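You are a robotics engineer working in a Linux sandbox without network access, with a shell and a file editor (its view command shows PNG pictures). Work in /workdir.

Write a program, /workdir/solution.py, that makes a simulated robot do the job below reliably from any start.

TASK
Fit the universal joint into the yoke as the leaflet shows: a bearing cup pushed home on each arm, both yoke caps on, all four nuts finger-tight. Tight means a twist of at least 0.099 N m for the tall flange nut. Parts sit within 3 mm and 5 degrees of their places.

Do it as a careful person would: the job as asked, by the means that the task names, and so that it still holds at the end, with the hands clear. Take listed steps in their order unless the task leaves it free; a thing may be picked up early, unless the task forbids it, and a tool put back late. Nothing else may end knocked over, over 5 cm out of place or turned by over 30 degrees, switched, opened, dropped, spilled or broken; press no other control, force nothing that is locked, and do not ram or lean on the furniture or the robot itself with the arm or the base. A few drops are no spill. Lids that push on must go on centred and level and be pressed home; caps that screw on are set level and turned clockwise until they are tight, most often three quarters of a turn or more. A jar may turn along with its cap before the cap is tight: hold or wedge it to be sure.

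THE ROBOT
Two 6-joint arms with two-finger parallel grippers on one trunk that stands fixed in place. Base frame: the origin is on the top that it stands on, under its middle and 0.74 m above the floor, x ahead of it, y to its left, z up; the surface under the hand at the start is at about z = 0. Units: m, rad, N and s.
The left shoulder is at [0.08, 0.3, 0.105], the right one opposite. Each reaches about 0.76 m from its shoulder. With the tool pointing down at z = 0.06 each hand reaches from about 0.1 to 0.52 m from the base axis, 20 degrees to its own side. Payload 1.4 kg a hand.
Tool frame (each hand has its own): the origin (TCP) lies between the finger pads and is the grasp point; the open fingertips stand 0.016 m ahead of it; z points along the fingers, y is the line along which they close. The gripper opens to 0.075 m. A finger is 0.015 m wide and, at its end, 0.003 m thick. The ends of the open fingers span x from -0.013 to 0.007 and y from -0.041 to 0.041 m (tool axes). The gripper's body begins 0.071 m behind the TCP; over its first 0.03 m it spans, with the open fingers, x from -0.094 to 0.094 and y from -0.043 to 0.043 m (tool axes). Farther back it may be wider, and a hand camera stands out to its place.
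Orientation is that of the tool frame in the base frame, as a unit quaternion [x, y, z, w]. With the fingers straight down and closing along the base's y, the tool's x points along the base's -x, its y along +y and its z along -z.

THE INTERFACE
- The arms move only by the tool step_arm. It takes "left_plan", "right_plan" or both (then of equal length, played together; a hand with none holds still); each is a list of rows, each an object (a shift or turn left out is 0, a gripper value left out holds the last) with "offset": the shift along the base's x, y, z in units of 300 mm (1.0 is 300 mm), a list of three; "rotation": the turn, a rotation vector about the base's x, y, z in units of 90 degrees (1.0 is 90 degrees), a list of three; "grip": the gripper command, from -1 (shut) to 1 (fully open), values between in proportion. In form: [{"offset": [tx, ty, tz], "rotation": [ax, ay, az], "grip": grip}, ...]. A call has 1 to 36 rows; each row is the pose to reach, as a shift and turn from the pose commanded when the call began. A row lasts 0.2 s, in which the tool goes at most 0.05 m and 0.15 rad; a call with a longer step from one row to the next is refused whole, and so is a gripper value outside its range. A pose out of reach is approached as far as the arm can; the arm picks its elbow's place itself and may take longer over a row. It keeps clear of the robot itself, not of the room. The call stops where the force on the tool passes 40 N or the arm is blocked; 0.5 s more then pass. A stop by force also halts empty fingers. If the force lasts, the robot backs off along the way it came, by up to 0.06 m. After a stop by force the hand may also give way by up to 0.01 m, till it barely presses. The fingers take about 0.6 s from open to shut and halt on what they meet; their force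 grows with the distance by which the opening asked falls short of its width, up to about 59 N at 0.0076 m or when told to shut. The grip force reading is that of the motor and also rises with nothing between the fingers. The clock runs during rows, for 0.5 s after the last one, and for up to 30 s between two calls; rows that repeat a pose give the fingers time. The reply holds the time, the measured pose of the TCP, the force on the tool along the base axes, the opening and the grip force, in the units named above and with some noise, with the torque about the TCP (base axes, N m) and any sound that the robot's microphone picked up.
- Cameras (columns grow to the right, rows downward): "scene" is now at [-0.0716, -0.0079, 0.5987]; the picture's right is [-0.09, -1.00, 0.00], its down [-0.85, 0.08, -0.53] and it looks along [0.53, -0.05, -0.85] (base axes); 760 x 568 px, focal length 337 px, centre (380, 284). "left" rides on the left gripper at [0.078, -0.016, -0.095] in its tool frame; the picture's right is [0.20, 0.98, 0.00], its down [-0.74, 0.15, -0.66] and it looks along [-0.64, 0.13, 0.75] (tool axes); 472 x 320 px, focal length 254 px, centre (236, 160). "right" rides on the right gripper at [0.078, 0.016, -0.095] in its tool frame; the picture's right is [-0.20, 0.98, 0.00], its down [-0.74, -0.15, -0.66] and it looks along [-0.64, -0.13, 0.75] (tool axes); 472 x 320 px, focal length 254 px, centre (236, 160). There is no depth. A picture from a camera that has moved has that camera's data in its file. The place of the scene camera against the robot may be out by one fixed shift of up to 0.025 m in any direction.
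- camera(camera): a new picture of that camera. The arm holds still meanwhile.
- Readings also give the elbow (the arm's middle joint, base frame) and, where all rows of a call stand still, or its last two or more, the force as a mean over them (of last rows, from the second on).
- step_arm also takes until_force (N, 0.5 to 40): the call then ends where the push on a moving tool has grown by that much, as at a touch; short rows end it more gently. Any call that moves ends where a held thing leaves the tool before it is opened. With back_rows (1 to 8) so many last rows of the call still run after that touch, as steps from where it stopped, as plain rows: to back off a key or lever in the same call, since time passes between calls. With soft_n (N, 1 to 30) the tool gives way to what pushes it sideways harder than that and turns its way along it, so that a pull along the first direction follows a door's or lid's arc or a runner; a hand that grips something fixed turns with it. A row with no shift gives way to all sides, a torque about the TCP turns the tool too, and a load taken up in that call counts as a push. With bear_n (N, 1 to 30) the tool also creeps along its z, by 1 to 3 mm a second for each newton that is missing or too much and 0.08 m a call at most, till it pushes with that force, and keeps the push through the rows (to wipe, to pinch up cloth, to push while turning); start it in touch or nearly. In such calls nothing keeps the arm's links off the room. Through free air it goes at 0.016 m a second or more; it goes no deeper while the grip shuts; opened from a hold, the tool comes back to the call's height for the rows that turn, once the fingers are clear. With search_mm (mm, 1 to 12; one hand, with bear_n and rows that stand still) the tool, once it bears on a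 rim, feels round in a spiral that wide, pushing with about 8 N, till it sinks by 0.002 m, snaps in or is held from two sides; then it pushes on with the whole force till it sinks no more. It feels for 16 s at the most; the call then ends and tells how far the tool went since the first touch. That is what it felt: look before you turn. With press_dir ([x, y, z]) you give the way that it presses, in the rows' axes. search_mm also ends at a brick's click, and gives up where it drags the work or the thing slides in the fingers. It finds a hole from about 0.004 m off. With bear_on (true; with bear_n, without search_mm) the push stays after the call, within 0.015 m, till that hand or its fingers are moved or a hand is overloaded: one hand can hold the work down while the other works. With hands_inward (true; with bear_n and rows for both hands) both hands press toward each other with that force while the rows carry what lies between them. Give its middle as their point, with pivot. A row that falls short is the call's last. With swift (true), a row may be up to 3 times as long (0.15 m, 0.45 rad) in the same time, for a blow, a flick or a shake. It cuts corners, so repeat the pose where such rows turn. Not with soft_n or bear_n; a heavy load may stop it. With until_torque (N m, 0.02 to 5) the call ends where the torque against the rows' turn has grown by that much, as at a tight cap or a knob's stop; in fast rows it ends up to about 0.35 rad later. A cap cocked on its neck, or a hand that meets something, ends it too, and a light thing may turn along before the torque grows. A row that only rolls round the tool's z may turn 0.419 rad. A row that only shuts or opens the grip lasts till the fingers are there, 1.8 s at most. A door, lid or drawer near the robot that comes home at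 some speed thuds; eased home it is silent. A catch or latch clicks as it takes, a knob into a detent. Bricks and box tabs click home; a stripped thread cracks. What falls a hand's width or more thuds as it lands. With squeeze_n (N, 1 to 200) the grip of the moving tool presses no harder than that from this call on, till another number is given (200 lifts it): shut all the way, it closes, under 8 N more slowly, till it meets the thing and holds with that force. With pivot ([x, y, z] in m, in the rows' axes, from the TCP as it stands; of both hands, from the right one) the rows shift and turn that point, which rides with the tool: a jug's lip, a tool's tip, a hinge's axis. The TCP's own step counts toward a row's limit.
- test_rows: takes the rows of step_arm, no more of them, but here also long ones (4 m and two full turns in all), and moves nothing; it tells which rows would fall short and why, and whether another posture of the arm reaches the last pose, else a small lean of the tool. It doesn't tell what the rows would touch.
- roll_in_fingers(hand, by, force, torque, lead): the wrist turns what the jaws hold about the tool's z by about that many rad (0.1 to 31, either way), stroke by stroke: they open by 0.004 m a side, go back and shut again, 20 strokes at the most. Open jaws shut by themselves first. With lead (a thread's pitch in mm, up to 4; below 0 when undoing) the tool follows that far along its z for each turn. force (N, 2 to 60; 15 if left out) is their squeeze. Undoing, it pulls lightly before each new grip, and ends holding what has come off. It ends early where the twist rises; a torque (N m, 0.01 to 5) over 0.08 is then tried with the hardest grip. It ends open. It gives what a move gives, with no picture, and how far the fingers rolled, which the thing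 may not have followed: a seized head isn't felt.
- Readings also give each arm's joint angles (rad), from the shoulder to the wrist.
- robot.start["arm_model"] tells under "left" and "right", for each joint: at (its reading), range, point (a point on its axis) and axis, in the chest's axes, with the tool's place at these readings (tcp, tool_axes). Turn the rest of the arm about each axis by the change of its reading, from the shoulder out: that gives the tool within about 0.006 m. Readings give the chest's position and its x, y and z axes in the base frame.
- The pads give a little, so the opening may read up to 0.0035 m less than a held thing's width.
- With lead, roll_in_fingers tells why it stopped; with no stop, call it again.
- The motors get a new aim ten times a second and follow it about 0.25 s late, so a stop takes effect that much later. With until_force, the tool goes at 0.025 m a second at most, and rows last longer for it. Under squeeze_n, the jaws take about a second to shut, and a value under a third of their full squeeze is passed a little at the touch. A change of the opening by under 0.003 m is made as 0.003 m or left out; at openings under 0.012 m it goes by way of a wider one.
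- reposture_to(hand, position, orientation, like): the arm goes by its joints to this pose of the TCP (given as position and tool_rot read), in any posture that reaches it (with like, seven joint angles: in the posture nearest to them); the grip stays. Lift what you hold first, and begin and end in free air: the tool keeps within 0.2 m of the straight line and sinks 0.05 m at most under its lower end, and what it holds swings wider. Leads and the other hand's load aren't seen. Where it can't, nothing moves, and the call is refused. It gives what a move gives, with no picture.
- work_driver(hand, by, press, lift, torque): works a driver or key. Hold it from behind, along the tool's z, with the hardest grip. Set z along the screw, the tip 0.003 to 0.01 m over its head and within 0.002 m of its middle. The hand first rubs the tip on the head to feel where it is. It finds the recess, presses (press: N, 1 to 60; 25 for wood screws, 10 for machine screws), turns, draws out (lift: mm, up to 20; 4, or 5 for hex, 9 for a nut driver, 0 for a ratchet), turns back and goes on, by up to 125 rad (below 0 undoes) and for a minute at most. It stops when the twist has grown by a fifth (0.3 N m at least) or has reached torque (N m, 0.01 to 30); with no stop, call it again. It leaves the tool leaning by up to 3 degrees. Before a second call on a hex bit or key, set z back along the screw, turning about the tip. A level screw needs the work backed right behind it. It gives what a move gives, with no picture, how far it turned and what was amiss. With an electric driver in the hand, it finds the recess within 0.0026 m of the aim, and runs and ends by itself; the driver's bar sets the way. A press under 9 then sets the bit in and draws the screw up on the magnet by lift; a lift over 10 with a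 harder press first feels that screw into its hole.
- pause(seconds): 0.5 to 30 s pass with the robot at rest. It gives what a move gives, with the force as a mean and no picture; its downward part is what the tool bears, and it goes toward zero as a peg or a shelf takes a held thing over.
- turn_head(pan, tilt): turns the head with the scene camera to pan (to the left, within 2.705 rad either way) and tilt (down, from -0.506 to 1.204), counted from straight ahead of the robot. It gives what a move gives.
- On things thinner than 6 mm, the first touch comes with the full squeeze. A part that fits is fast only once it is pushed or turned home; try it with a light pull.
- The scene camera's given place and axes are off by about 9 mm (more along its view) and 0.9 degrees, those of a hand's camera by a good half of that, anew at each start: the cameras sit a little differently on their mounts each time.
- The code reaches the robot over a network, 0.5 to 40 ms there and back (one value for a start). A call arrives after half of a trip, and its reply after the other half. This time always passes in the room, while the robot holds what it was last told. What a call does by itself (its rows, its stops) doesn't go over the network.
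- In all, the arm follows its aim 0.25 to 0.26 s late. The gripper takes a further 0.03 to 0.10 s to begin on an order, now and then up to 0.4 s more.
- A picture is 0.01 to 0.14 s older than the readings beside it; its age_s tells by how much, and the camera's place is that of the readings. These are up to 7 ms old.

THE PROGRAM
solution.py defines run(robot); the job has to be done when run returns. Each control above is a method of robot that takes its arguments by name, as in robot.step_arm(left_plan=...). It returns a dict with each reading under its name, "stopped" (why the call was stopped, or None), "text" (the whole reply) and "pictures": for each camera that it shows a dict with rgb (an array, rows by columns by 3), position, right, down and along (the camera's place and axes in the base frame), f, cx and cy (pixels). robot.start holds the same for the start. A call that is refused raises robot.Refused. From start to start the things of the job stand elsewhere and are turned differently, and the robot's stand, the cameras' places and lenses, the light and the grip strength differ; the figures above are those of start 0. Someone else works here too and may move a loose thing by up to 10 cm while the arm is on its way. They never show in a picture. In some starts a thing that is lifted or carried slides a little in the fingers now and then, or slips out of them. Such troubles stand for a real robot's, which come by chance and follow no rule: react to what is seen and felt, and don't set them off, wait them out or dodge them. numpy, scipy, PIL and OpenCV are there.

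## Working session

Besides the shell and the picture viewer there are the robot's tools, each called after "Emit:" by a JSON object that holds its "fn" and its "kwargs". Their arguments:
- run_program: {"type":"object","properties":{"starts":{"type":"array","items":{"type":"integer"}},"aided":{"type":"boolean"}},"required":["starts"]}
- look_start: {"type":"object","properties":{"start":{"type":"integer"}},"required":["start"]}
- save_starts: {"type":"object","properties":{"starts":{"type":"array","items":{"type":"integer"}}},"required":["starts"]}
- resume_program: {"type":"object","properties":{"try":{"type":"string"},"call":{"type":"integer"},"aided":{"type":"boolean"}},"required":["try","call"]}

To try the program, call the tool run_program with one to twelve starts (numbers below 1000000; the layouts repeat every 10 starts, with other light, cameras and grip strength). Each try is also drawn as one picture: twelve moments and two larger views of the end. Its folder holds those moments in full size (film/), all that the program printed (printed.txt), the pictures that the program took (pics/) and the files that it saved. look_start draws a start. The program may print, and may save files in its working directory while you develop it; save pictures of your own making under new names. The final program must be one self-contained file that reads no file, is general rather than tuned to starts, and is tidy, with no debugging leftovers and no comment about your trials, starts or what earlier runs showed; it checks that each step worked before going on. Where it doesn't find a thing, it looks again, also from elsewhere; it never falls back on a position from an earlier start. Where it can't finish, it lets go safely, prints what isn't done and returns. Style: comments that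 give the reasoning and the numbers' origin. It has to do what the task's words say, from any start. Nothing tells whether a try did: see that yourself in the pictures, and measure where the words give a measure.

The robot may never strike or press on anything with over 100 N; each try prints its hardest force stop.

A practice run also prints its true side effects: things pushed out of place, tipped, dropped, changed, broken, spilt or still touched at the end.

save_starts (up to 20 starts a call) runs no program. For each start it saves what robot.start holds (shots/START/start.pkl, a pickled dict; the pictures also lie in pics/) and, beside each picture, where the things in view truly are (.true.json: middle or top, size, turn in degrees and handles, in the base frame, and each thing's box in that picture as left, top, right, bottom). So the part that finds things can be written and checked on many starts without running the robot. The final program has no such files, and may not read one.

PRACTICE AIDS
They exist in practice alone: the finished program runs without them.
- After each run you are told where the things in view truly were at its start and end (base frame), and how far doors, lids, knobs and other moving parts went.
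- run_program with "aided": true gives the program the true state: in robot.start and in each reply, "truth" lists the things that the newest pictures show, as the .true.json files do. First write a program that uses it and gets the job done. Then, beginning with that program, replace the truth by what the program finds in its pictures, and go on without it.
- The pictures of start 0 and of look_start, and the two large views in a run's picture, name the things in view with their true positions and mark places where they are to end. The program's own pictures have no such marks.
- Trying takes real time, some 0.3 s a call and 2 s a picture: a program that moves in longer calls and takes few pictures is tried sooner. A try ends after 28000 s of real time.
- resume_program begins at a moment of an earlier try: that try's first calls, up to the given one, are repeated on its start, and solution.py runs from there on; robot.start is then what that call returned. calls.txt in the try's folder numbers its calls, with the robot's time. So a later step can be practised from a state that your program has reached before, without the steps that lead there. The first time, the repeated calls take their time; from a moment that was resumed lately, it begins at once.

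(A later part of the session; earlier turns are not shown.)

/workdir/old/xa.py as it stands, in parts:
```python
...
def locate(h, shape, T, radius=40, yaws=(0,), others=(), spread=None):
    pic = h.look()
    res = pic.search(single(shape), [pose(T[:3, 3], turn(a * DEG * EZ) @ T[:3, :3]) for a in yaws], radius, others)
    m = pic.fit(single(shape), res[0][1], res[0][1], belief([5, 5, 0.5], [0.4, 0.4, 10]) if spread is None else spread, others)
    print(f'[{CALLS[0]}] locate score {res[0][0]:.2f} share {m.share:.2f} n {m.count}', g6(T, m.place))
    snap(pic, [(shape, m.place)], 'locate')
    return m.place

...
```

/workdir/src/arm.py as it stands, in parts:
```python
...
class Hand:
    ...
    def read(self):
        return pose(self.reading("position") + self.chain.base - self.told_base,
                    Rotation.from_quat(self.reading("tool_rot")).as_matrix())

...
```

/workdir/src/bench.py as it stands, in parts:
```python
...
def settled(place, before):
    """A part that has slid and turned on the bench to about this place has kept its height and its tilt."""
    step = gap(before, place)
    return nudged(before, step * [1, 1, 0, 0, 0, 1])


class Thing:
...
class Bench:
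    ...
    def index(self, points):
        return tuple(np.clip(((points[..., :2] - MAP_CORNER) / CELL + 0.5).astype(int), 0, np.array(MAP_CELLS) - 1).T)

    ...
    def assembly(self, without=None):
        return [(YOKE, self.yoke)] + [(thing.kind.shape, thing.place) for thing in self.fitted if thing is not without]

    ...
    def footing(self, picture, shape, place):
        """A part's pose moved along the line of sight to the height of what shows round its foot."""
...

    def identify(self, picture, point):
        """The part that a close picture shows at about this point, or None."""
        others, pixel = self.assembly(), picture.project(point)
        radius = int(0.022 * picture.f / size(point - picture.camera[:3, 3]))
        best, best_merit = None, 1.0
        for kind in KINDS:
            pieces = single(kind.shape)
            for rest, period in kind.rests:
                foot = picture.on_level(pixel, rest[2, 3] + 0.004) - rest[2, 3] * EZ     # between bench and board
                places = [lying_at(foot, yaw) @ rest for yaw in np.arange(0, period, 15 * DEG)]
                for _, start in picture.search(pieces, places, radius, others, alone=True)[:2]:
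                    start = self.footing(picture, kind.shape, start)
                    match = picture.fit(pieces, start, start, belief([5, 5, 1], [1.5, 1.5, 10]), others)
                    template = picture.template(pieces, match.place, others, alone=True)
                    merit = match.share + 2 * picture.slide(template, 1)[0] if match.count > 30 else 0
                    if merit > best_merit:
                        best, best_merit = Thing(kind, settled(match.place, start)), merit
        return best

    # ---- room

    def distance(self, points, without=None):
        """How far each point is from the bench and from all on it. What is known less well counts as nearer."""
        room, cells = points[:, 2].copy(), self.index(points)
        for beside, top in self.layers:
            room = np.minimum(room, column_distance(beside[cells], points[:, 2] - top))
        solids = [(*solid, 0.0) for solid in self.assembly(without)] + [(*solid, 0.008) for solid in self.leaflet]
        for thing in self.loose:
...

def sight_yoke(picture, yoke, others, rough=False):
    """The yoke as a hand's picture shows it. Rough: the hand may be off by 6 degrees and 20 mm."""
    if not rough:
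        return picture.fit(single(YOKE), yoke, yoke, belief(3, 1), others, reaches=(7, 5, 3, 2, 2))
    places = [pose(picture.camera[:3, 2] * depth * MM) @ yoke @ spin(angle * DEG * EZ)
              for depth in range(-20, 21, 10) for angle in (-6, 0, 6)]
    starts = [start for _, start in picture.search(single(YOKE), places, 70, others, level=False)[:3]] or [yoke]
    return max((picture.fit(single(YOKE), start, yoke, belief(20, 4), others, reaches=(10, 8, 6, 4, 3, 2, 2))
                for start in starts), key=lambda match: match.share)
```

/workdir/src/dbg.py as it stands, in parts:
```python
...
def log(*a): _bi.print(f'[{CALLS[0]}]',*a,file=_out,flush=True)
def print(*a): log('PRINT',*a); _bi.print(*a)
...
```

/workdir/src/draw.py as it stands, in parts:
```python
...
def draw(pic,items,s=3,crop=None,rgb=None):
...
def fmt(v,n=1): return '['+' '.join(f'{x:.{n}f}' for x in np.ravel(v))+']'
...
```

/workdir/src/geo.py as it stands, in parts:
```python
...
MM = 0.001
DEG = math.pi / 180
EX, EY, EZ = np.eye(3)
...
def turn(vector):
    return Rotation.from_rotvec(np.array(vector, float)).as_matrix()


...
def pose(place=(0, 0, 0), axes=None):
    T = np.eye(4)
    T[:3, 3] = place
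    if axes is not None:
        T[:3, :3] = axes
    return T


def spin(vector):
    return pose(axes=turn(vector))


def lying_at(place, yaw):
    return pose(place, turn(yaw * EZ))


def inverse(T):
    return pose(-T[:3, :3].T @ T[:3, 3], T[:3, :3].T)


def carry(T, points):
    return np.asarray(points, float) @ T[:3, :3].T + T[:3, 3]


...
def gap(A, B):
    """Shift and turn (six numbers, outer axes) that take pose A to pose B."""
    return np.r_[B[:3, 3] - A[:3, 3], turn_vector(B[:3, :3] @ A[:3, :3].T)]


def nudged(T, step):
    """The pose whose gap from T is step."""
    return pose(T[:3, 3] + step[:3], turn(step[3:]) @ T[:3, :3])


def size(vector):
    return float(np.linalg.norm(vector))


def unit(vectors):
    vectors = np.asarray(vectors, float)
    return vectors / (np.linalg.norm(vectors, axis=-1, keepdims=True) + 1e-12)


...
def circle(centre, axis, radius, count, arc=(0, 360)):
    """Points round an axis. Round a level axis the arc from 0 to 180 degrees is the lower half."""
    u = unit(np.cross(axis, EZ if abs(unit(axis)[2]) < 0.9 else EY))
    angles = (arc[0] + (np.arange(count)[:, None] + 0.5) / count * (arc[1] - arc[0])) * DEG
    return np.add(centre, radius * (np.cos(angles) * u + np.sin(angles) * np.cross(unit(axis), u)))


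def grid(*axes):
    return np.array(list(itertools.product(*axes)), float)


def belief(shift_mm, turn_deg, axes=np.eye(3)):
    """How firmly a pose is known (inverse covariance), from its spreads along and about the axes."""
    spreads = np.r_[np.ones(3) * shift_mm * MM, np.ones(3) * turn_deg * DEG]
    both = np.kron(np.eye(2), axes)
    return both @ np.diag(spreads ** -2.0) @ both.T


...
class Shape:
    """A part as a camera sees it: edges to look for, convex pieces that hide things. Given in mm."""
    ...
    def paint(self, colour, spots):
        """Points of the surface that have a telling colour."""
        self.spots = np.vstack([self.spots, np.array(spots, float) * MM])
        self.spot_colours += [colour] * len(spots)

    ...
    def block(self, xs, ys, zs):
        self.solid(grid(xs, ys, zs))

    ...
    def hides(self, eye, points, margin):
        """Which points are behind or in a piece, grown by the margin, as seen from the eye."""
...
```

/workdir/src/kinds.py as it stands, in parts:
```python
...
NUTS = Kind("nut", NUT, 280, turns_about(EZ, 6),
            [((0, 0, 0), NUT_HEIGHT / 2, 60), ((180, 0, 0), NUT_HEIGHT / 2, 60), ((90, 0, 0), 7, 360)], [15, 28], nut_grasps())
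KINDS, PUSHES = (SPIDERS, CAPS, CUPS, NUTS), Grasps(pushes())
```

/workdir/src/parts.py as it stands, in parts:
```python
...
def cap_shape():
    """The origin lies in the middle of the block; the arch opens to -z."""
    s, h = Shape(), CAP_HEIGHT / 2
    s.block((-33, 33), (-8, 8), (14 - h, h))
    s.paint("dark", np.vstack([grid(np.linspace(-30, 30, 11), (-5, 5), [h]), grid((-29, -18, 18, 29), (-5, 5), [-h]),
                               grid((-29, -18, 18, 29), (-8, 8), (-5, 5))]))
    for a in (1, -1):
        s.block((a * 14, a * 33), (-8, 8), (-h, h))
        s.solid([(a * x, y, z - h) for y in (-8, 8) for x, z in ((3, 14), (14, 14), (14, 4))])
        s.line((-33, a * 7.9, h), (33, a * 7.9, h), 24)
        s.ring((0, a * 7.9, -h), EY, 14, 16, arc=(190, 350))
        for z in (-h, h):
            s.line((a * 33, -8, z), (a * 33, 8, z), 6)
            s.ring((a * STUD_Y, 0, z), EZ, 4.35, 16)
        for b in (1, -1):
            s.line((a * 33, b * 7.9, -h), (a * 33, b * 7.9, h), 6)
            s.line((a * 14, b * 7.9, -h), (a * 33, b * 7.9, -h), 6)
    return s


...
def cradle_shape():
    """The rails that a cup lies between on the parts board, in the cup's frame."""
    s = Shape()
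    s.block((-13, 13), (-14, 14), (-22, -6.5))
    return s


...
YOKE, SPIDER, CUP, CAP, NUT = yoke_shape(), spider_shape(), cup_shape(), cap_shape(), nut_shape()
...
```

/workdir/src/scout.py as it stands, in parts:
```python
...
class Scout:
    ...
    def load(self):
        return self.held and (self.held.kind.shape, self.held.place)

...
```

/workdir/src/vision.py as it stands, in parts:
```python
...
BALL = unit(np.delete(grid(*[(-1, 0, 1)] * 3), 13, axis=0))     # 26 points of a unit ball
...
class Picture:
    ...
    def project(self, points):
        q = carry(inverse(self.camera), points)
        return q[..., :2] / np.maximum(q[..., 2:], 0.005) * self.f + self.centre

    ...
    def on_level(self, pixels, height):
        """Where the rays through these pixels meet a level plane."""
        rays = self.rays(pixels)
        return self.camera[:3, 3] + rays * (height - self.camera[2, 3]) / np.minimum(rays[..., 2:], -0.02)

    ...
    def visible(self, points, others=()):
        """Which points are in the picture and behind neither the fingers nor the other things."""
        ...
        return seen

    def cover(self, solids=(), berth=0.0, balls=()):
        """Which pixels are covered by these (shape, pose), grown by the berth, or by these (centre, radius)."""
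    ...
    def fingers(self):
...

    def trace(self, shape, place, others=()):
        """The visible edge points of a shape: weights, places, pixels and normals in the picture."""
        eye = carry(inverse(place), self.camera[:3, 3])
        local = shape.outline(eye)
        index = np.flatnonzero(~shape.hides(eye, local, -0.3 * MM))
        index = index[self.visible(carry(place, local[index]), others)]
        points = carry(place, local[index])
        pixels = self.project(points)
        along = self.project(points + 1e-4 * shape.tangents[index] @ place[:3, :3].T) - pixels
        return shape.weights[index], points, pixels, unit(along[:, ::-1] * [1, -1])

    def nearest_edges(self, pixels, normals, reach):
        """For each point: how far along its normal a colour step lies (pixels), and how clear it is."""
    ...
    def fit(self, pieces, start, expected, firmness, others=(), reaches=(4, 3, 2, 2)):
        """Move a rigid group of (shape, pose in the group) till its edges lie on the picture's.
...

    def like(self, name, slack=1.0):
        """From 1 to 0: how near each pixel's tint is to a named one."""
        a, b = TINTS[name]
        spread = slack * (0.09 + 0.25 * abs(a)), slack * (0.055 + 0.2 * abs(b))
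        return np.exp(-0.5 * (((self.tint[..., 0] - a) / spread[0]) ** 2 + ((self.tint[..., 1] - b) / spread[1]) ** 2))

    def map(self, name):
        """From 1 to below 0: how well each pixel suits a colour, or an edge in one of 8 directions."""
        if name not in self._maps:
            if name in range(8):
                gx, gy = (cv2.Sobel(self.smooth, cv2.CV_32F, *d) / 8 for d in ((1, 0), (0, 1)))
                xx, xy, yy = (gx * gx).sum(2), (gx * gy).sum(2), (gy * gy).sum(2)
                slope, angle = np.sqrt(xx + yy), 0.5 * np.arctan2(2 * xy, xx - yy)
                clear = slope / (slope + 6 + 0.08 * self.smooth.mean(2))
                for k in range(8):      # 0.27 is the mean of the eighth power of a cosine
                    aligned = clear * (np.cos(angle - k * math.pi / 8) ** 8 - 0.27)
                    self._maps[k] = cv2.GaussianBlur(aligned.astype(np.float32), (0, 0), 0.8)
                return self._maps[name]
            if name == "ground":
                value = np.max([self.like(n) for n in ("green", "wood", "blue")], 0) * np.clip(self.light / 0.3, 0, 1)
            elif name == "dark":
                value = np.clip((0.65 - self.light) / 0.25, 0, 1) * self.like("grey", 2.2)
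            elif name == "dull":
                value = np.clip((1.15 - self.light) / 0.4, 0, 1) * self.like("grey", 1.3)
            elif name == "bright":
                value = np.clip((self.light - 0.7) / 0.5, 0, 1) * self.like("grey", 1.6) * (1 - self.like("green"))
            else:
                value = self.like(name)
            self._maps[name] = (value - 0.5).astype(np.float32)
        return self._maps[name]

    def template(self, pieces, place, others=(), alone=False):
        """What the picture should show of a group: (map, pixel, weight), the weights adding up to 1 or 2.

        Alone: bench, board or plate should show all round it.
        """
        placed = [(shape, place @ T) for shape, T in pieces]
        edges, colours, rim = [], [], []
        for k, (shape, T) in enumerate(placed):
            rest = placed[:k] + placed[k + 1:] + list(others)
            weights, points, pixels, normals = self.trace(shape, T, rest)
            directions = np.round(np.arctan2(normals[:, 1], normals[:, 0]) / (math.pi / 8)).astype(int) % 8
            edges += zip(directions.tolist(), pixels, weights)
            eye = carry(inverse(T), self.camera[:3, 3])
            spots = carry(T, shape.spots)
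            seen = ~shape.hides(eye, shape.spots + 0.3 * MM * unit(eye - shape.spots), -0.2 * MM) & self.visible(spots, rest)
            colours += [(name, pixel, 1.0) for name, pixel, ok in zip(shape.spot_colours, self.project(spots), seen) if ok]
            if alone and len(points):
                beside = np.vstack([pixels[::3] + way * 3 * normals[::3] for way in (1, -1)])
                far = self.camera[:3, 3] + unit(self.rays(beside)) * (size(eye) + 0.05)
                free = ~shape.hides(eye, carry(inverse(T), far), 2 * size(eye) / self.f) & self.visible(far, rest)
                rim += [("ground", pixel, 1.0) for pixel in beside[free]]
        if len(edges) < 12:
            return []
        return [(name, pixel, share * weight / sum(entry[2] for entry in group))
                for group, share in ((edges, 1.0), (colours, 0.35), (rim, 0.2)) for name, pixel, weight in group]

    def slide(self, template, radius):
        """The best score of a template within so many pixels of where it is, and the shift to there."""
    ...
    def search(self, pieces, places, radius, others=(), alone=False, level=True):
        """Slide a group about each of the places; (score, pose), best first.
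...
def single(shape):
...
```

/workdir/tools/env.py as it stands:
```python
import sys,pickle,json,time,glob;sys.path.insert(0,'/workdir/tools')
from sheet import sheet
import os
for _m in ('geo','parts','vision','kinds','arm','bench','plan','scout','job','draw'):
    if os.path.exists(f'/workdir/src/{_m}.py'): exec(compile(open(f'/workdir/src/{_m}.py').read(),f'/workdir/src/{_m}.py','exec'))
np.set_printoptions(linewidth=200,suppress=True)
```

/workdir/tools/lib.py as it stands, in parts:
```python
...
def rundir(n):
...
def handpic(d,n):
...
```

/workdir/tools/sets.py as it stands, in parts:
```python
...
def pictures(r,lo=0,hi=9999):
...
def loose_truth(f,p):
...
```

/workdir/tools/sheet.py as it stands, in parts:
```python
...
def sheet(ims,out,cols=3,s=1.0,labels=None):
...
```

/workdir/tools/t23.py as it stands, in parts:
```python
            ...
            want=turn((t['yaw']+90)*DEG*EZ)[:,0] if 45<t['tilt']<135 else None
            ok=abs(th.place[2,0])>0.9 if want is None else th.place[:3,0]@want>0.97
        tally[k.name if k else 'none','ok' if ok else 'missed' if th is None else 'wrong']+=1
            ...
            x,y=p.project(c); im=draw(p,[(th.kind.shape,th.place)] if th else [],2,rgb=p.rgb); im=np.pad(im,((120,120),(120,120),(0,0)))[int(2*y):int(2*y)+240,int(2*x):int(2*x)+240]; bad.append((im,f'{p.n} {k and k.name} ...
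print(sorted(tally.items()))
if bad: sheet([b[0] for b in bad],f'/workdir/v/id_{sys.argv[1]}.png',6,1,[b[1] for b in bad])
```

View /workdir/v/a.png

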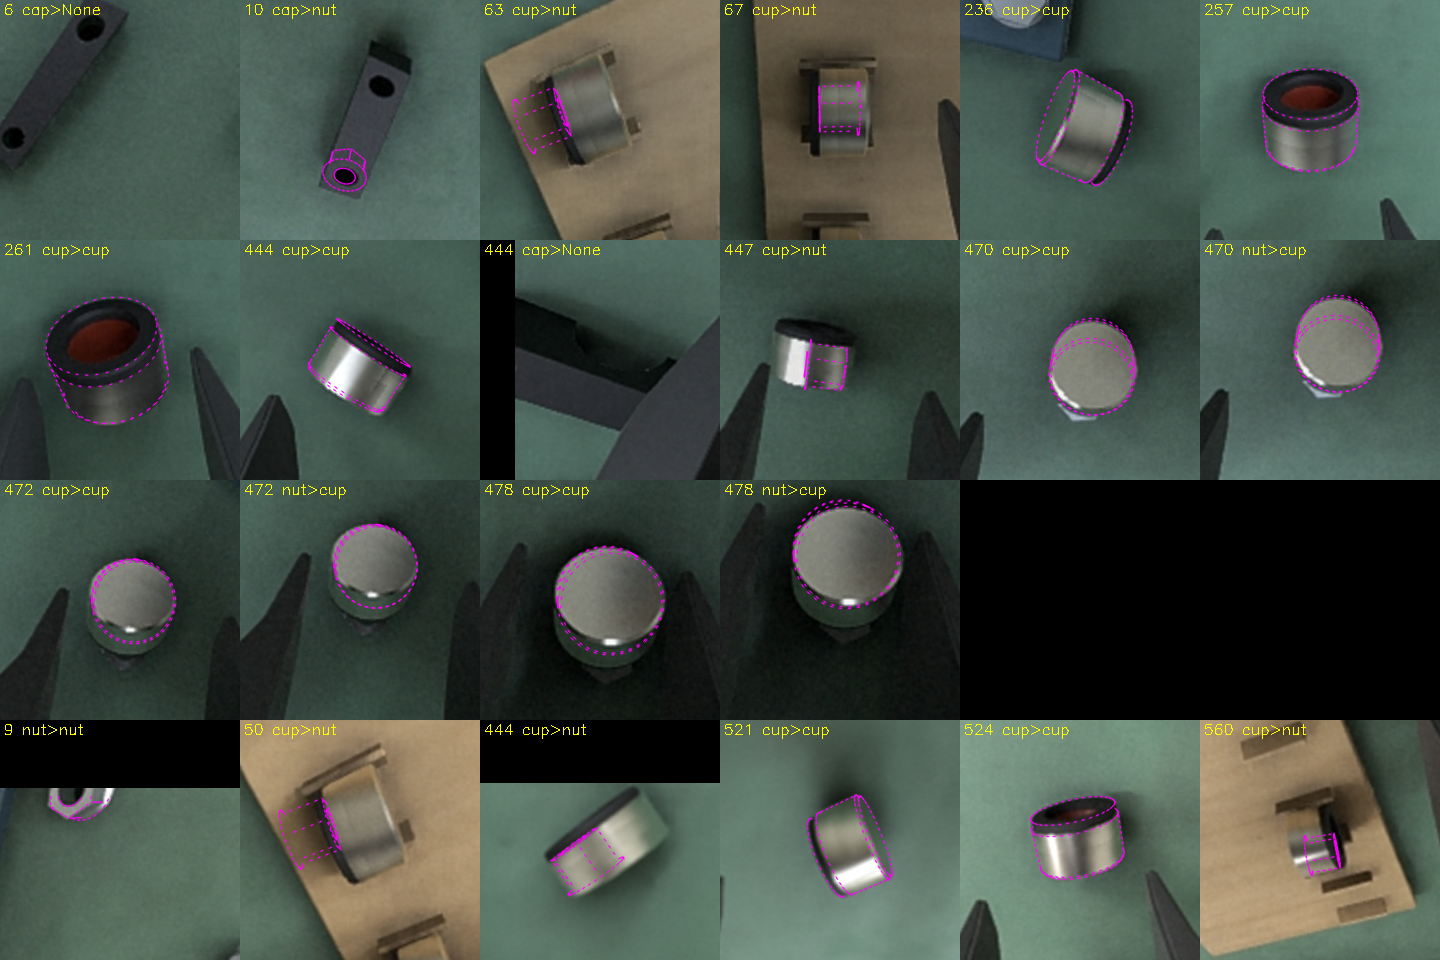

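```bash
cd /workdir && python3 - <<'EOF'
import json,glob
for n in range(10):
    seen={}
    for k in (n,n+10,n+20,n+30):
        for f in glob.glob(f'shots/{k}/pics/*.true.json'):
            for t in json.load(open(f))['things']:
                if t['name'].endswith(('nut','cap','spider')): seen[(t['name'][-3:],tuple(round(c*1000) for c in t['centre']))]=(t['yaw'],t['tilt'])
    print(n,[(a,c,v) for (a,c),v in seen.items() if v[1]>2 or c[2] not in (7,10,12)])
EOF
cat > tools/t24.py <<'EOF'
exec(open('/workdir/tools/lib.py').read());exec(open('/workdir/tools/sets.py').read())
rng=np.random.default_rng(0); out=[]
def cands(self,picture,point):
    others, pixel = self.assembly(), picture.project(point)
    radius = int(0.022 * picture.f / size(point - picture.camera[:3, 3]))
    for kind in KINDS:
        pieces = single(kind.shape)
        for ri,(rest, period) in enumerate(kind.rests):
            foot = picture.on_level(pixel, rest[2, 3] + 0.004) - rest[2, 3] * EZ
            places = [lying_at(foot, yaw) @ rest for yaw in np.arange(0, period, 15 * DEG)]
            for sc, start in picture.search(pieces, places, radius, others, alone=True)[:2]:
                start = self.footing(picture, kind.shape, start)
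                match = picture.fit(pieces, start, start, belief([5, 5, 2.5], [1.5, 1.5, 10]), others,reaches=(5,4,3,2,2))
                tp = picture.template(pieces, match.place, others, alone=True)
                g=lambda test:(lambda e:sum(w*picture.map(n)[int(px[1]+.5),int(px[0]+.5)] for n,px,w in e)/(sum(w for *_,w in e)+1e-9))([x for x in tp if test(x[0])])
                area=picture.cover([(kind.shape,match.place)]).sum()*(size((match.place-picture.camera)[:3,3])/picture.f/MM)**2
                yield dict(kind=kind.name,rest=ri,place=match.place,share=match.share,count=match.count,edge=g(lambda n:n in range(8)),colour=g(lambda n:isinstance(n,str) and n!='ground'),rim=g(lambda n:n=='ground'),area=area,dz=(match.place-start)[2,3])
for r in sys.argv[1:]:
  seen=[]
  for f,p in pictures(r):
    if any(size(gap(T,p.tool)*[1,1,1,.1,.1,.1])<0.03 for T in seen): continue
    seen.append(p.tool); eye=p.camera[:3,3]
    pts=[(k,c,t) for k,c,t in loose_truth(f,p) if c[2]<0.03]
    for _ in range(2):
        c0=p.on_level(p.centre+[0,-70]+rng.normal(size=2)*[80,40],0.008)
        if all(size(c0-c)>0.06 for _,c,_ in pts): pts.append((None,c0,None))
    for k,c,t in pts:
        ray=c-eye
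        if not(0.11<size(ray)<0.29 and ray[2]<-0.5*size(ray)): continue
        if p.visible(c+0.014*BALL,f.bench.assembly()).mean()<0.8: continue
        out.append(dict(r=r,n=p.n,kind=k and k.name,c=c,t=t,cands=list(cands(f.bench,p,c*[1,1,0]+np.r_[rng.normal(size=2)*0.005,0.008]))))
pickle.dump(out,open(f'v/cand_{sys.argv[1]}.pkl','wb'))
EOF
time (python3 tools/t24.py 31_4 > v/o4.txt 2>&1 & python3 tools/t24.py 31_9 > v/o9.txt 2>&1; wait); cat v/o4.txt v/o9.txt
```

```text
0 [('nut', (159, -143, 7), (134.0, 90)), ('nut', (328, -377, 15), (149.0, 0))]
1 [('nut', (275, -183, 7), (37.0, 93))]
2 [('nut', (327, -86, 17), (103.0, 0))]
3 []
4 []
5 [('nut', (262, -219, 15), (-145.0, 0))]
6 [('nut', (263, -353, 15), (134.0, 0))]
7 [('nut', (158, -233, 15), (87.0, 0))]
8 []
9 []
real	3m34.186s
user	5m18.909s
sys	0m2.066s
```

```bash
cd /workdir && cat > tools/t25.py <<'EOF'
exec(open('/workdir/tools/lib.py').read())
D=sum((pickle.load(open(f'v/cand_{r}.pkl','rb')) for r in ('31_4','31_9')),[])
D=[d for d in D if not(d['r']=='31_4' and d['n']>=466 and size(d['c'][:2]-[.165,-.036])<0.02)]
def good(d,c):
    if c['kind']!=d['kind'] or size((c['place'][:3,3]-d['c'])[:2])>0.011 or abs(c['place'][2,3]-d['c'][2])>0.0045: return False
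    t=d['t']
    if c['kind']=='cup': return abs(c['place'][2,0])>0.9 if not 45<t['tilt']<135 else abs(c['place'][:3,0]@turn((t['yaw']+90)*DEG*EZ)[:,0])>0.97
    return c['rest']==0 or c['kind']=='spider'
for d in D:
    for c in d['cands']: c['good']=good(d,c)
print(len(D),'no good cand:',[(d['r'],d['n'],d['kind']) for d in D if d['kind'] and not any(c['good'] for c in d['cands'])])
F=['share','edge','colour','rim']
for k in ('spider','cap','cup','nut'):
    G=[max((c for c in d['cands'] if c['good']),key=lambda c:c['share']+2*c['edge']) for d in D if d['kind']==k and any(c['good'] for c in d['cands'])]
    W=[c for d in D for c in d['cands'] if c['kind']==k and d['kind']!=k and c['count']>30]
    print(k,len(G),'good 0/10/50:',*[f+fmt(np.percentile([c[f] for c in G],[0,10,50]),2) for f in F+['dz']]); print('    wrong 50/95/100:',*[f+fmt(np.percentile([c[f] for c in W],[50,95,100]),2) for f in F])
def feats(c): return np.array([c[f] for f in F]+[math.log(max(c['area'],30)/300),1.0])
def loss(w,rep=False):
    L=0;bad=[]
    for d in D:
        cs=[c for c in d['cands'] if c['count']>30]
        s=np.r_[[feats(c)@w for c in cs],0.0]; g=np.r_[[c['good'] for c in cs],d['kind'] is None].astype(bool)
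        if not g.any(): continue
        e=np.exp(s-s.max()); L-=math.log(e[g].sum()/e.sum()+1e-12)
        if not g[s.argmax()]: bad.append((d['r'],d['n'],d['kind'],(cs+[dict(kind=None)])[s.argmax()]['kind'],round(s.max(),1),round(s[g].max(),1)))
    return bad if rep else L+0.003*w@w
from scipy.optimize import minimize
w=minimize(loss,np.array([10,20,7,4,0,-10.])).x; print(fmt(w,2),loss(w),loss(w,True)); print('old',loss(np.array([10,20,7,4,0,-10.]),True))
EOF
python3 tools/t25.py
```

```text
217 no good cand: [('31_4', 6, 'cap'), ('31_9', 6, 'nut'), ('31_9', 9, 'nut')]
spider 3 good 0/10/50: share[0.78 0.78 0.79] edge[0.16 0.17 0.19] colour[-0.02 0.01 0.14] rim[0.26 0.27 0.32] dz[-0.00 -0.00 -0.00]
    wrong 50/95/100: share[0.22 0.37 0.49] edge[0.02 0.06 0.12] colour[-0.34 -0.17 0.03] rim[0.40 0.47 0.49]
cap 15 good 0/10/50: share[0.49 0.53 0.92] edge[0.12 0.17 0.30] colour[-0.37 -0.32 0.21] rim[0.00 0.00 0.20] dz[-0.00 -0.00 -0.00]
    wrong 50/95/100: share[0.29 0.52 0.74] edge[0.04 0.12 0.30] colour[-0.45 -0.07 0.29] rim[0.39 0.49 0.50]
cup 85 good 0/10/50: share[0.53 0.71 0.85] edge[0.12 0.16 0.22] colour[-0.48 -0.22 -0.04] rim[-0.06 0.16 0.42] dz[-0.00 -0.00 -0.00]
    wrong 50/95/100: share[0.30 0.51 0.88] edge[0.05 0.11 0.28] colour[-0.40 -0.10 0.18] rim[0.42 0.49 0.50]
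nut 68 good 0/10/50: share[0.75 0.92 0.96] edge[0.20 0.28 0.32] colour[-0.17 0.00 0.11] rim[-0.26 0.33 0.44] dz[-0.00 -0.00 0.00]
    wrong 50/95/100: share[0.41 0.62 0.87] edge[0.06 0.17 0.33] colour[0.02 0.39 0.46] rim[0.19 0.49 0.50]
[18.55 2.28 6.64 5.50 2.07 -14.82] 34.36512001024245 [('31_4', 77, 'cup', None, np.float64(0.0), np.float64(-0.5)), ('31_4', 178, 'cup', 'nut', np.float64(3.5), np.float64(2.7)), ('31_4', 390, None, 'cup', np.float64(0.6), np.float64(0.0)), ('31_4', 400, None, 'cap', np.float64(1.6), np.float64(0.0)), ('31_4', 444, 'cap', 'cap', np.float64(10.0), np.float64(0.5)), ('31_4', 466, 'cap', 'cap', np.float64(0.8), np.float64(-1.9)), ('31_9', 184, 'nut', None, np.float64(0.0), np.float64(-0.7)), ('31_9', 521, 'cup', None, np.float64(0.0), np.float64(-2.0))]
old [('31_4', 77, 'cup', None, np.float64(0.0), np.float64(-1.2)), ('31_4', 178, 'cup', 'nut', np.float64(6.5), np.float64(2.2)), ('31_4', 230, 'cup', 'nut', np.float64(2.2), np.float64(2.0)), ('31_4', 390, None, 'cup', np.float64(0.4), np.float64(0.0)), ('31_4', 400, None, 'nut', np.float64(0.0), np.float64(0.0)), ('31_4', 410, 'cup', 'nut', np.float64(2.8), np.float64(1.7)), ('31_4', 412, 'cup', 'nut', np.float64(2.5), np.float64(-0.7)), ('31_4', 444, 'cap', 'cap', np.float64(8.1), np.float64(-1.0)), ('31_4', 447, 'cup', 'nut', np.float64(5.2), np.float64(1.9)), ('31_4', 466, 'cap', None, np.float64(0.0), np.float64(-3.3)), ('31_9', 121, None, 'nut', np.float64(0.4), np.float64(0.0)), ('31_9', 184, 'nut', 'nut', np.float64(1.3), np.float64(0.8)), ('31_9', 521, 'cup', 'nut', np.float64(1.9), np.float64(-0.5))]
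```

```bash
cd /workdir && cat > tools/t26.py <<'EOF'
exec(open('/workdir/tools/t25.py').read().split("F=['share'")[0])
F=['share','edge','colour','rim']; w=np.array([18.5,2.3,6.6,5.5,2.07,-14.8])
def feats(c): return np.array([c[f] for f in F]+[math.log(max(c['area'],30)/300),1.0])
ims=[];lab=[]
for d in D:
    if d['kind']=='cap' or (d['r'],d['n'],d['kind']) in [('31_4',77,'cup'),('31_4',178,'cup'),('31_4',390,None),('31_4',400,None),('31_9',184,'nut'),('31_9',521,'cup'),('31_9',6,'nut')]:
        c=max((c for c in d['cands'] if c['count']>30),key=lambda c:feats(c)@w); p=handpic(rundir(d['r']),d['n'])
        x,y=p.project(d['c']); im=draw(p,[(KN[c['kind']].shape,c['place'])],2,rgb=np.clip(p.rgb*1.5,0,255).astype(np.uint8)) if (KN:={k.name:k for k in KINDS}) else 0
        ims.append(np.pad(im,((120,120),(120,120),(0,0)))[int(2*y):int(2*y)+240,int(2*x):int(2*x)+240]); lab.append(f"{d['n']} {c['kind']}{c['rest']} {c['share']:.2f} c{c['colour']:.2f} {int(c['good'])}")
sheet(ims,'v/a.png',6,1,lab)
EOF
python3 tools/t26.py
```

```text
217 no good cand: [('31_4', 6, 'cap'), ('31_9', 6, 'nut'), ('31_9', 9, 'nut')]
```

View /workdir/v/a.png

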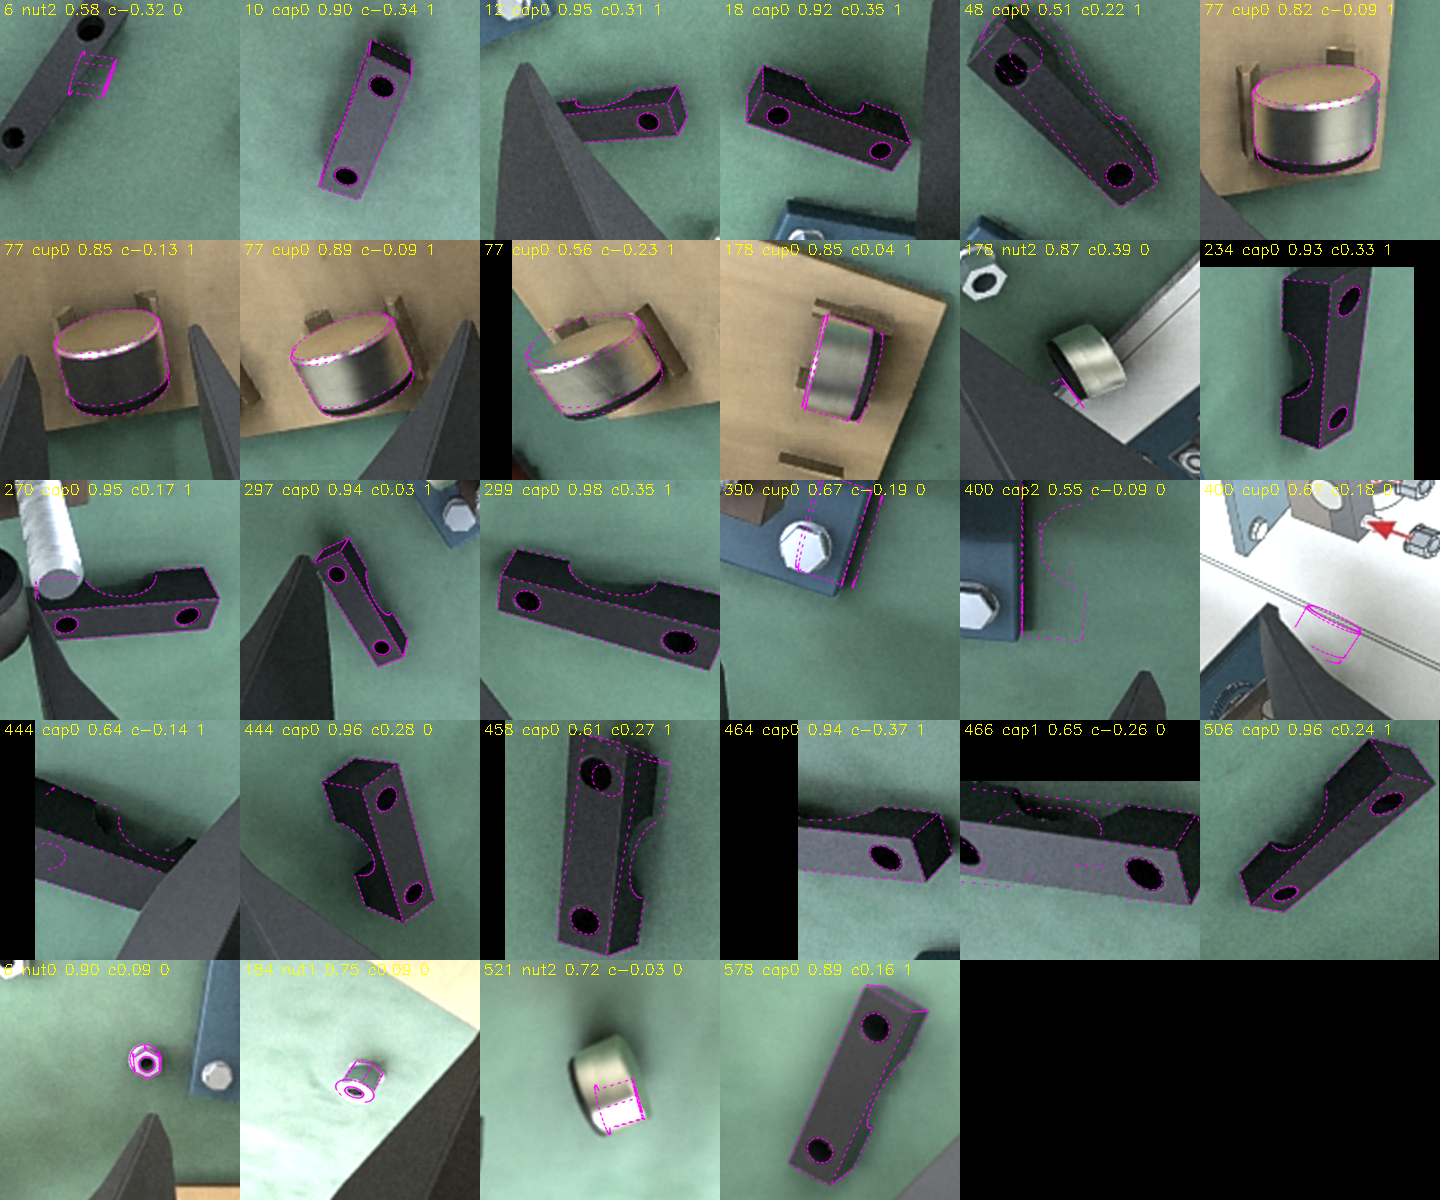

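```bash
cd /workdir && python3 - <<'EOF'
def sub(path,*pairs):
    s=open(path).read()
    for a,b in pairs:
        assert s.count(a)==1,(path,a,s.count(a))
        s=s.replace(a,b)
    open(path,'w').write(s)
open('tools/sub.py','w').write('''def sub(path,*pairs):
    s=open('/workdir/src/'+path+'.py').read()
    for a,b in pairs:
        assert s.count(a)==1,(path,a,s.count(a))
        s=s.replace(a,b)
    open('/workdir/src/'+path+'.py','w').write(s)
def between(path,start,end,new):
    s=open('/workdir/src/'+path+'.py').read(); assert s.count(start)==1,(start,s.count(start))
    a=s.index(start); b=s.index(end,a+1) if end else len(s)
    open('/workdir/src/'+path+'.py','w').write(s[:a]+new+s[b:])
''')
EOF
python3 - <<'EOF'
exec(open('/workdir/tools/sub.py').read())
sub('parts',('s.paint("dark", np.vstack([grid(np.linspace(-30, 30, 11)','s.paint("dull", np.vstack([grid(np.linspace(-30, 30, 11)'),
 ('''    """The rails that a cup lies between on the parts board, in the cup's frame."""
    s = Shape()
    s.block((-13, 13), (-14, 14), (-22, -6.5))''','''    """The rails that a cup lies between on the parts board, in the cup's frame; as wide as the open fingers."""
    s = Shape()
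    s.block((-13, 13), (-23, 23), (-22, -6.5))'''))
sub('vision',('''                value = np.clip((1.15 - self.light) / 0.4, 0, 1) * self.like("grey", 1.3)''',
 '''                value = np.maximum(np.clip((1.2 - self.light) / 0.35, 0, 1) * self.like("grey", 1.5), self.map("dark") + 0.5)'''),
 ('(rim, 0.2))','(rim, 0.3))'),
 ('''    def like(self, name''','''    def shows_through(self, shape, place, others):
        """The share of the edges behind a part that show all the same: about 0.8 if it isn't there."""
        back, shown = inverse(place), [0.5] * 4
        for k, other in enumerate(others):
            _, points, pixels, normals = self.trace(*other, others[:k] + others[k + 1:])
            behind = shape.hides(carry(back, self.camera[:3, 3]), carry(back, points), -MM)
            if behind.any():
                offsets, clear = self.nearest_edges(pixels[behind], normals[behind], 2)
                shown += list((np.abs(offsets) < 1) & (clear > 0.2))
        return float(np.mean(shown))

    def like(self, name'''))
between('bench','    def identify(self','    # ---- room','''    def locate(self, picture, kind, place, radius, tilts=()):
        """The merit and the match of a loose part that lies within so many metres of a pose.

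        Above 1 the part is there. A large part counts for more, as its edges are less likely to fit by chance.
        """
        pieces, others, ray = single(kind.shape), self.assembly(), (place - picture.camera)[:3, 3]
        turns = [angle * DEG * EZ for angle in (-6, 0, 6)] + list(tilts)
        places = [nudged(place, np.r_[unit(ray) * depth * MM, vector]) for depth in (-4, 0, 4) for vector in turns]
        for _, start in picture.search(pieces, places, 2 + int(radius * picture.f / size(ray)), others, alone=True)[:1]:
            tilt = 10 if len(tilts) else 0.7
            match = picture.fit(pieces, start, pose(place[:3, 3], start[:3, :3]), belief([20, 20, 2.5], [tilt, tilt, 5]), others)
            score = picture.slide(picture.template(pieces, match.place, others, alone=True), 0)[0]
            if match.count > 30:
                return match.share + score + 0.11 * math.log(kind.area / NUTS.area), match
        return 0.0, None

    def identify(self, picture, point):
        """The part that a close picture shows at about this point, or None. It may lean on something."""
        pixel, guesses = picture.project(point), []
        radius = int(0.022 * picture.f / size(point - picture.camera[:3, 3]))
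        for kind in KINDS:
            found = []
            for rest, period in kind.rests:
                foot = picture.on_level(pixel, rest[2, 3] + 0.004) - rest[2, 3] * EZ     # between bench and board
                places = [lying_at(foot, yaw) @ rest for yaw in np.arange(0, period, 15 * DEG)]
                found += picture.search(single(kind.shape), places, radius, self.assembly(), alone=True)[:2]
            for _, start in sorted(found, key=lambda entry: -entry[0])[:4]:
                start = self.footing(picture, kind.shape, start)
                merit, match = self.locate(picture, kind, start, 0.003)
                if match:       # a lying nut is little more than a few parallel lines, which many things have
                    guesses.append((merit - 0.15 * (kind is NUTS and abs(start[2, 2]) < 0.5), kind, settled(match.place, start)))
        merit, kind, place = max(guesses, key=lambda guess: guess[0], default=(0, None, None))
        if 0.6 < merit < 1.25:
            tilts = np.vstack([circle((0, 0, 0), EZ, angle * DEG, 8) for angle in (20, 40)])
            leaning, match = self.locate(picture, kind, place, 0.006, tilts)
            if leaning > max(merit, 1) + 0.12:
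                merit, place = leaning, self.footing(picture, kind.shape, match.place)
        return Thing(kind, place) if merit > 1 else None

''')
between('bench','def sight_yoke',None,'''def sight_yoke(picture, yoke, others, rough=False):
    """The yoke as a hand's picture shows it. The hand is off by a few mm; if rough, by up to 6 degrees and 20 mm."""
    depths, angles, pixels, firmness, reaches = (((-20, -10, 0, 10, 20), (-6, 0, 6), 70, belief(20, 4), (10, 8, 6, 4, 3, 2, 2))
                                                 if rough else ((-4, 0, 4), (0,), 16, belief(3, 0.5), (3, 3, 2, 2)))
    places = [pose(picture.camera[:3, 2] * depth * MM) @ yoke @ spin(angle * DEG * EZ) for depth in depths for angle in angles]
    starts = [start for _, start in picture.search(single(YOKE), places, pixels, others, level=False)[:len(places) // 2 + 1][:3]]
    return max((picture.fit(single(YOKE), start, yoke, firmness, others, reaches) for start in starts or [yoke]),
               key=lambda match: match.share)
''')
s=open('/workdir/tools/t23.py').read().replace("th.place[:3,0]@want>0.97","abs(th.place[:3,0]@want)>0.97").replace("if not(0.11<size(ray)","if p.n<20 or not(0.11<size(ray)").replace("print(sorted(tally.items()))","print(sorted(tally.items()),time.process_time())")
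open('/workdir/tools/t23.py','w').write(s)
EOF
(python3 tools/t23.py 31_4 > v/o4.txt 2>&1 & python3 tools/t23.py 31_9 > v/o9.txt 2>&1; wait); cat v/o4.txt v/o9.txt
```

```text
31_4 63 None [327 -323 8] None -> cap[298.8 -336.2 18.8 92.0 -67.4 -73.3] 0.19
31_4 67 None [316 -252 8] None -> cap[299.7 -235.7 18.5 61.1 -81.7 -52.8] 0.18
31_4 228 None [316 -263 8] None -> cap[297.3 -254.9 21.3 89.9 -81.8 -59.2] 0.18
31_4 470 nut [160 -40 7] (174.0, 0) -> cup[171.7 -36.1 13.2 -11.7 110.1 -12.4] 0.18
31_4 472 cup [170 -32 15] (136.0, 41) -> cup[172.7 -35.6 8.5 -4.7 -89.9 -4.7] 0.17
31_4 472 nut [160 -40 7] (174.0, 0) -> None 0.17
31_4 478 cup [170 -32 15] (136.0, 41) -> None 0.13
31_4 478 nut [160 -40 7] (174.0, 0) -> None 0.14
[(('cap', 'ok'), 11), (('cup', 'missed'), 1), (('cup', 'ok'), 43), (('cup', 'wrong'), 1), (('none', 'ok'), 14), (('none', 'wrong'), 3), (('nut', 'missed'), 2), (('nut', 'ok'), 30), (('nut', 'wrong'), 1)] 270.156023523
31_9 184 nut [135 -452 7] (170.0, 0) -> None 0.28
31_9 186 None [352 -470 8] None -> cup[295.5 -470.0 21.3 0.0 0.0 3.5] 0.20
31_9 444 cup [171 -43 13] (149.0, 90) -> cap[154.3 -32.2 8.0 88.1 -21.8 -21.8] 0.20
31_9 504 cup [235 -56 9] (-168.0, 180) -> cup[236.7 -54.1 12.5 16.6 -104.3 -8.1] 0.24
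31_9 521 cup [68 -123 14] (-144.0, 90) -> None 0.16
31_9 560 cup [294 -414 22] (-88.0, 90) -> cap[310.0 -399.1 16.0 69.6 68.7 68.7] 0.20
[(('cap', 'ok'), 1), (('cup', 'missed'), 1), (('cup', 'ok'), 16), (('cup', 'wrong'), 3), (('none', 'ok'), 8), (('none', 'wrong'), 1), (('nut', 'missed'), 1), (('nut', 'ok'), 23), (('spider', 'ok'), 2)] 141.113907685
```

```bash
cd /workdir && python3 -c "
import cv2,numpy as np
a=cv2.imread('v/id_31_4.png');b=cv2.imread('v/id_31_9.png');w=max(a.shape[1],b.shape[1])
cv2.imwrite('v/a.png',np.vstack([np.pad(x,((0,0),(0,w-x.shape[1]),(0,0))) for x in (a,b)]))"
```

```text
(no output)
```

View /workdir/v/a.png

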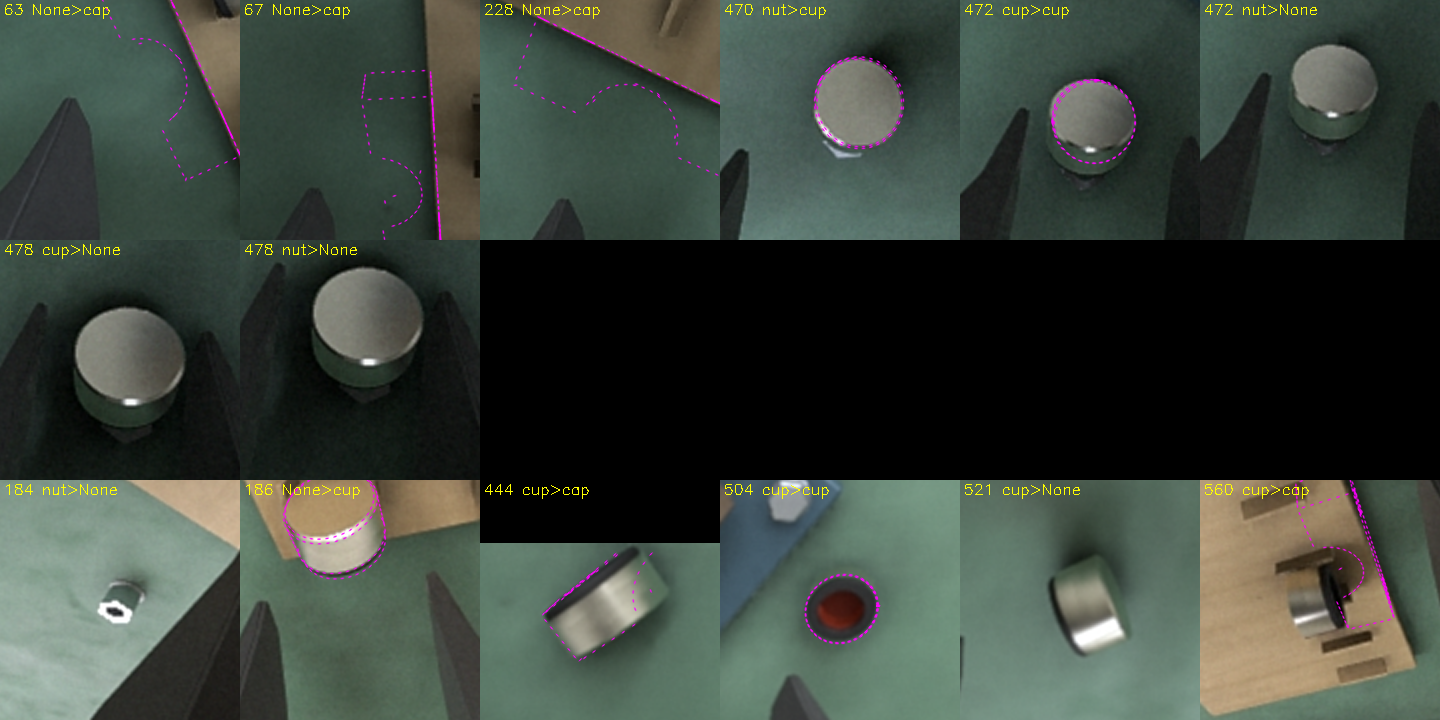

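```bash
cd /workdir && python3 - <<'EOF'
exec(open('/workdir/tools/sub.py').read())
sub('vision',('''        return shape.weights[index], points, pixels, unit(along[:, ::-1] * [1, -1])''',
'''        # Edges that fall on one line of the picture are to count once. Points lie about 2.5 mm apart.
        flat = (pixels * size(eye) / self.f / (2 * MM)).astype(np.float32)
        crowd = np.exp(-(flat[:, :1] - flat[:, 0]) ** 2 - (flat[:, 1:] - flat[:, 1]) ** 2).sum(1)
        return shape.weights[index] / np.maximum(crowd / 1.5, 1), points, pixels, unit(along[:, ::-1] * [1, -1])'''))
sub('bench',("np.arange(0, period, 15 * DEG)]\n                found","np.arange(0, period, 10 * DEG)]\n                found"),
 ("for angle in (-6, 0, 6)] + list(tilts)","for angle in (-4, 0, 4)] + list(tilts)"),
 ("if leaning > max(merit, 1) + 0.12:","if leaning > max(merit, 1) + 0.2:"))
EOF
(python3 tools/t23.py 31_4 > v/o4.txt 2>&1 & python3 tools/t23.py 31_9 > v/o9.txt 2>&1; wait); cat v/o4.txt v/o9.txt
```

```text
31_4 340 cup [74 -76 14] (-90.0, 90) -> None 0.14
31_4 466 cap [224 93 10] (173.0, 0) -> None 0.18
31_4 470 cup [170 -32 15] (136.0, 41) -> None 0.16
31_4 470 nut [160 -40 7] (174.0, 0) -> None 0.18
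31_4 472 cup [170 -32 15] (136.0, 41) -> None 0.17
31_4 472 nut [160 -40 7] (174.0, 0) -> None 0.17
31_4 478 cup [170 -32 15] (136.0, 41) -> None 0.13
31_4 478 nut [160 -40 7] (174.0, 0) -> None 0.14
[(('cap', 'missed'), 1), (('cap', 'ok'), 10), (('cup', 'missed'), 4), (('cup', 'ok'), 41), (('none', 'ok'), 17), (('nut', 'missed'), 3), (('nut', 'ok'), 30)] 323.145408283
31_9 184 nut [135 -452 7] (170.0, 0) -> None 0.28
31_9 429 None [164 13 8] None -> cap[191.5 19.8 9.5 140.0 113.1 0.0] 0.19
31_9 444 cup [171 -43 13] (149.0, 90) -> cap[154.5 -32.3 8.0 88.1 -21.8 -21.8] 0.20
[(('cap', 'ok'), 1), (('cup', 'ok'), 19), (('cup', 'wrong'), 1), (('none', 'ok'), 8), (('none', 'wrong'), 1), (('nut', 'missed'), 1), (('nut', 'ok'), 23), (('spider', 'ok'), 2)] 171.769324466
```

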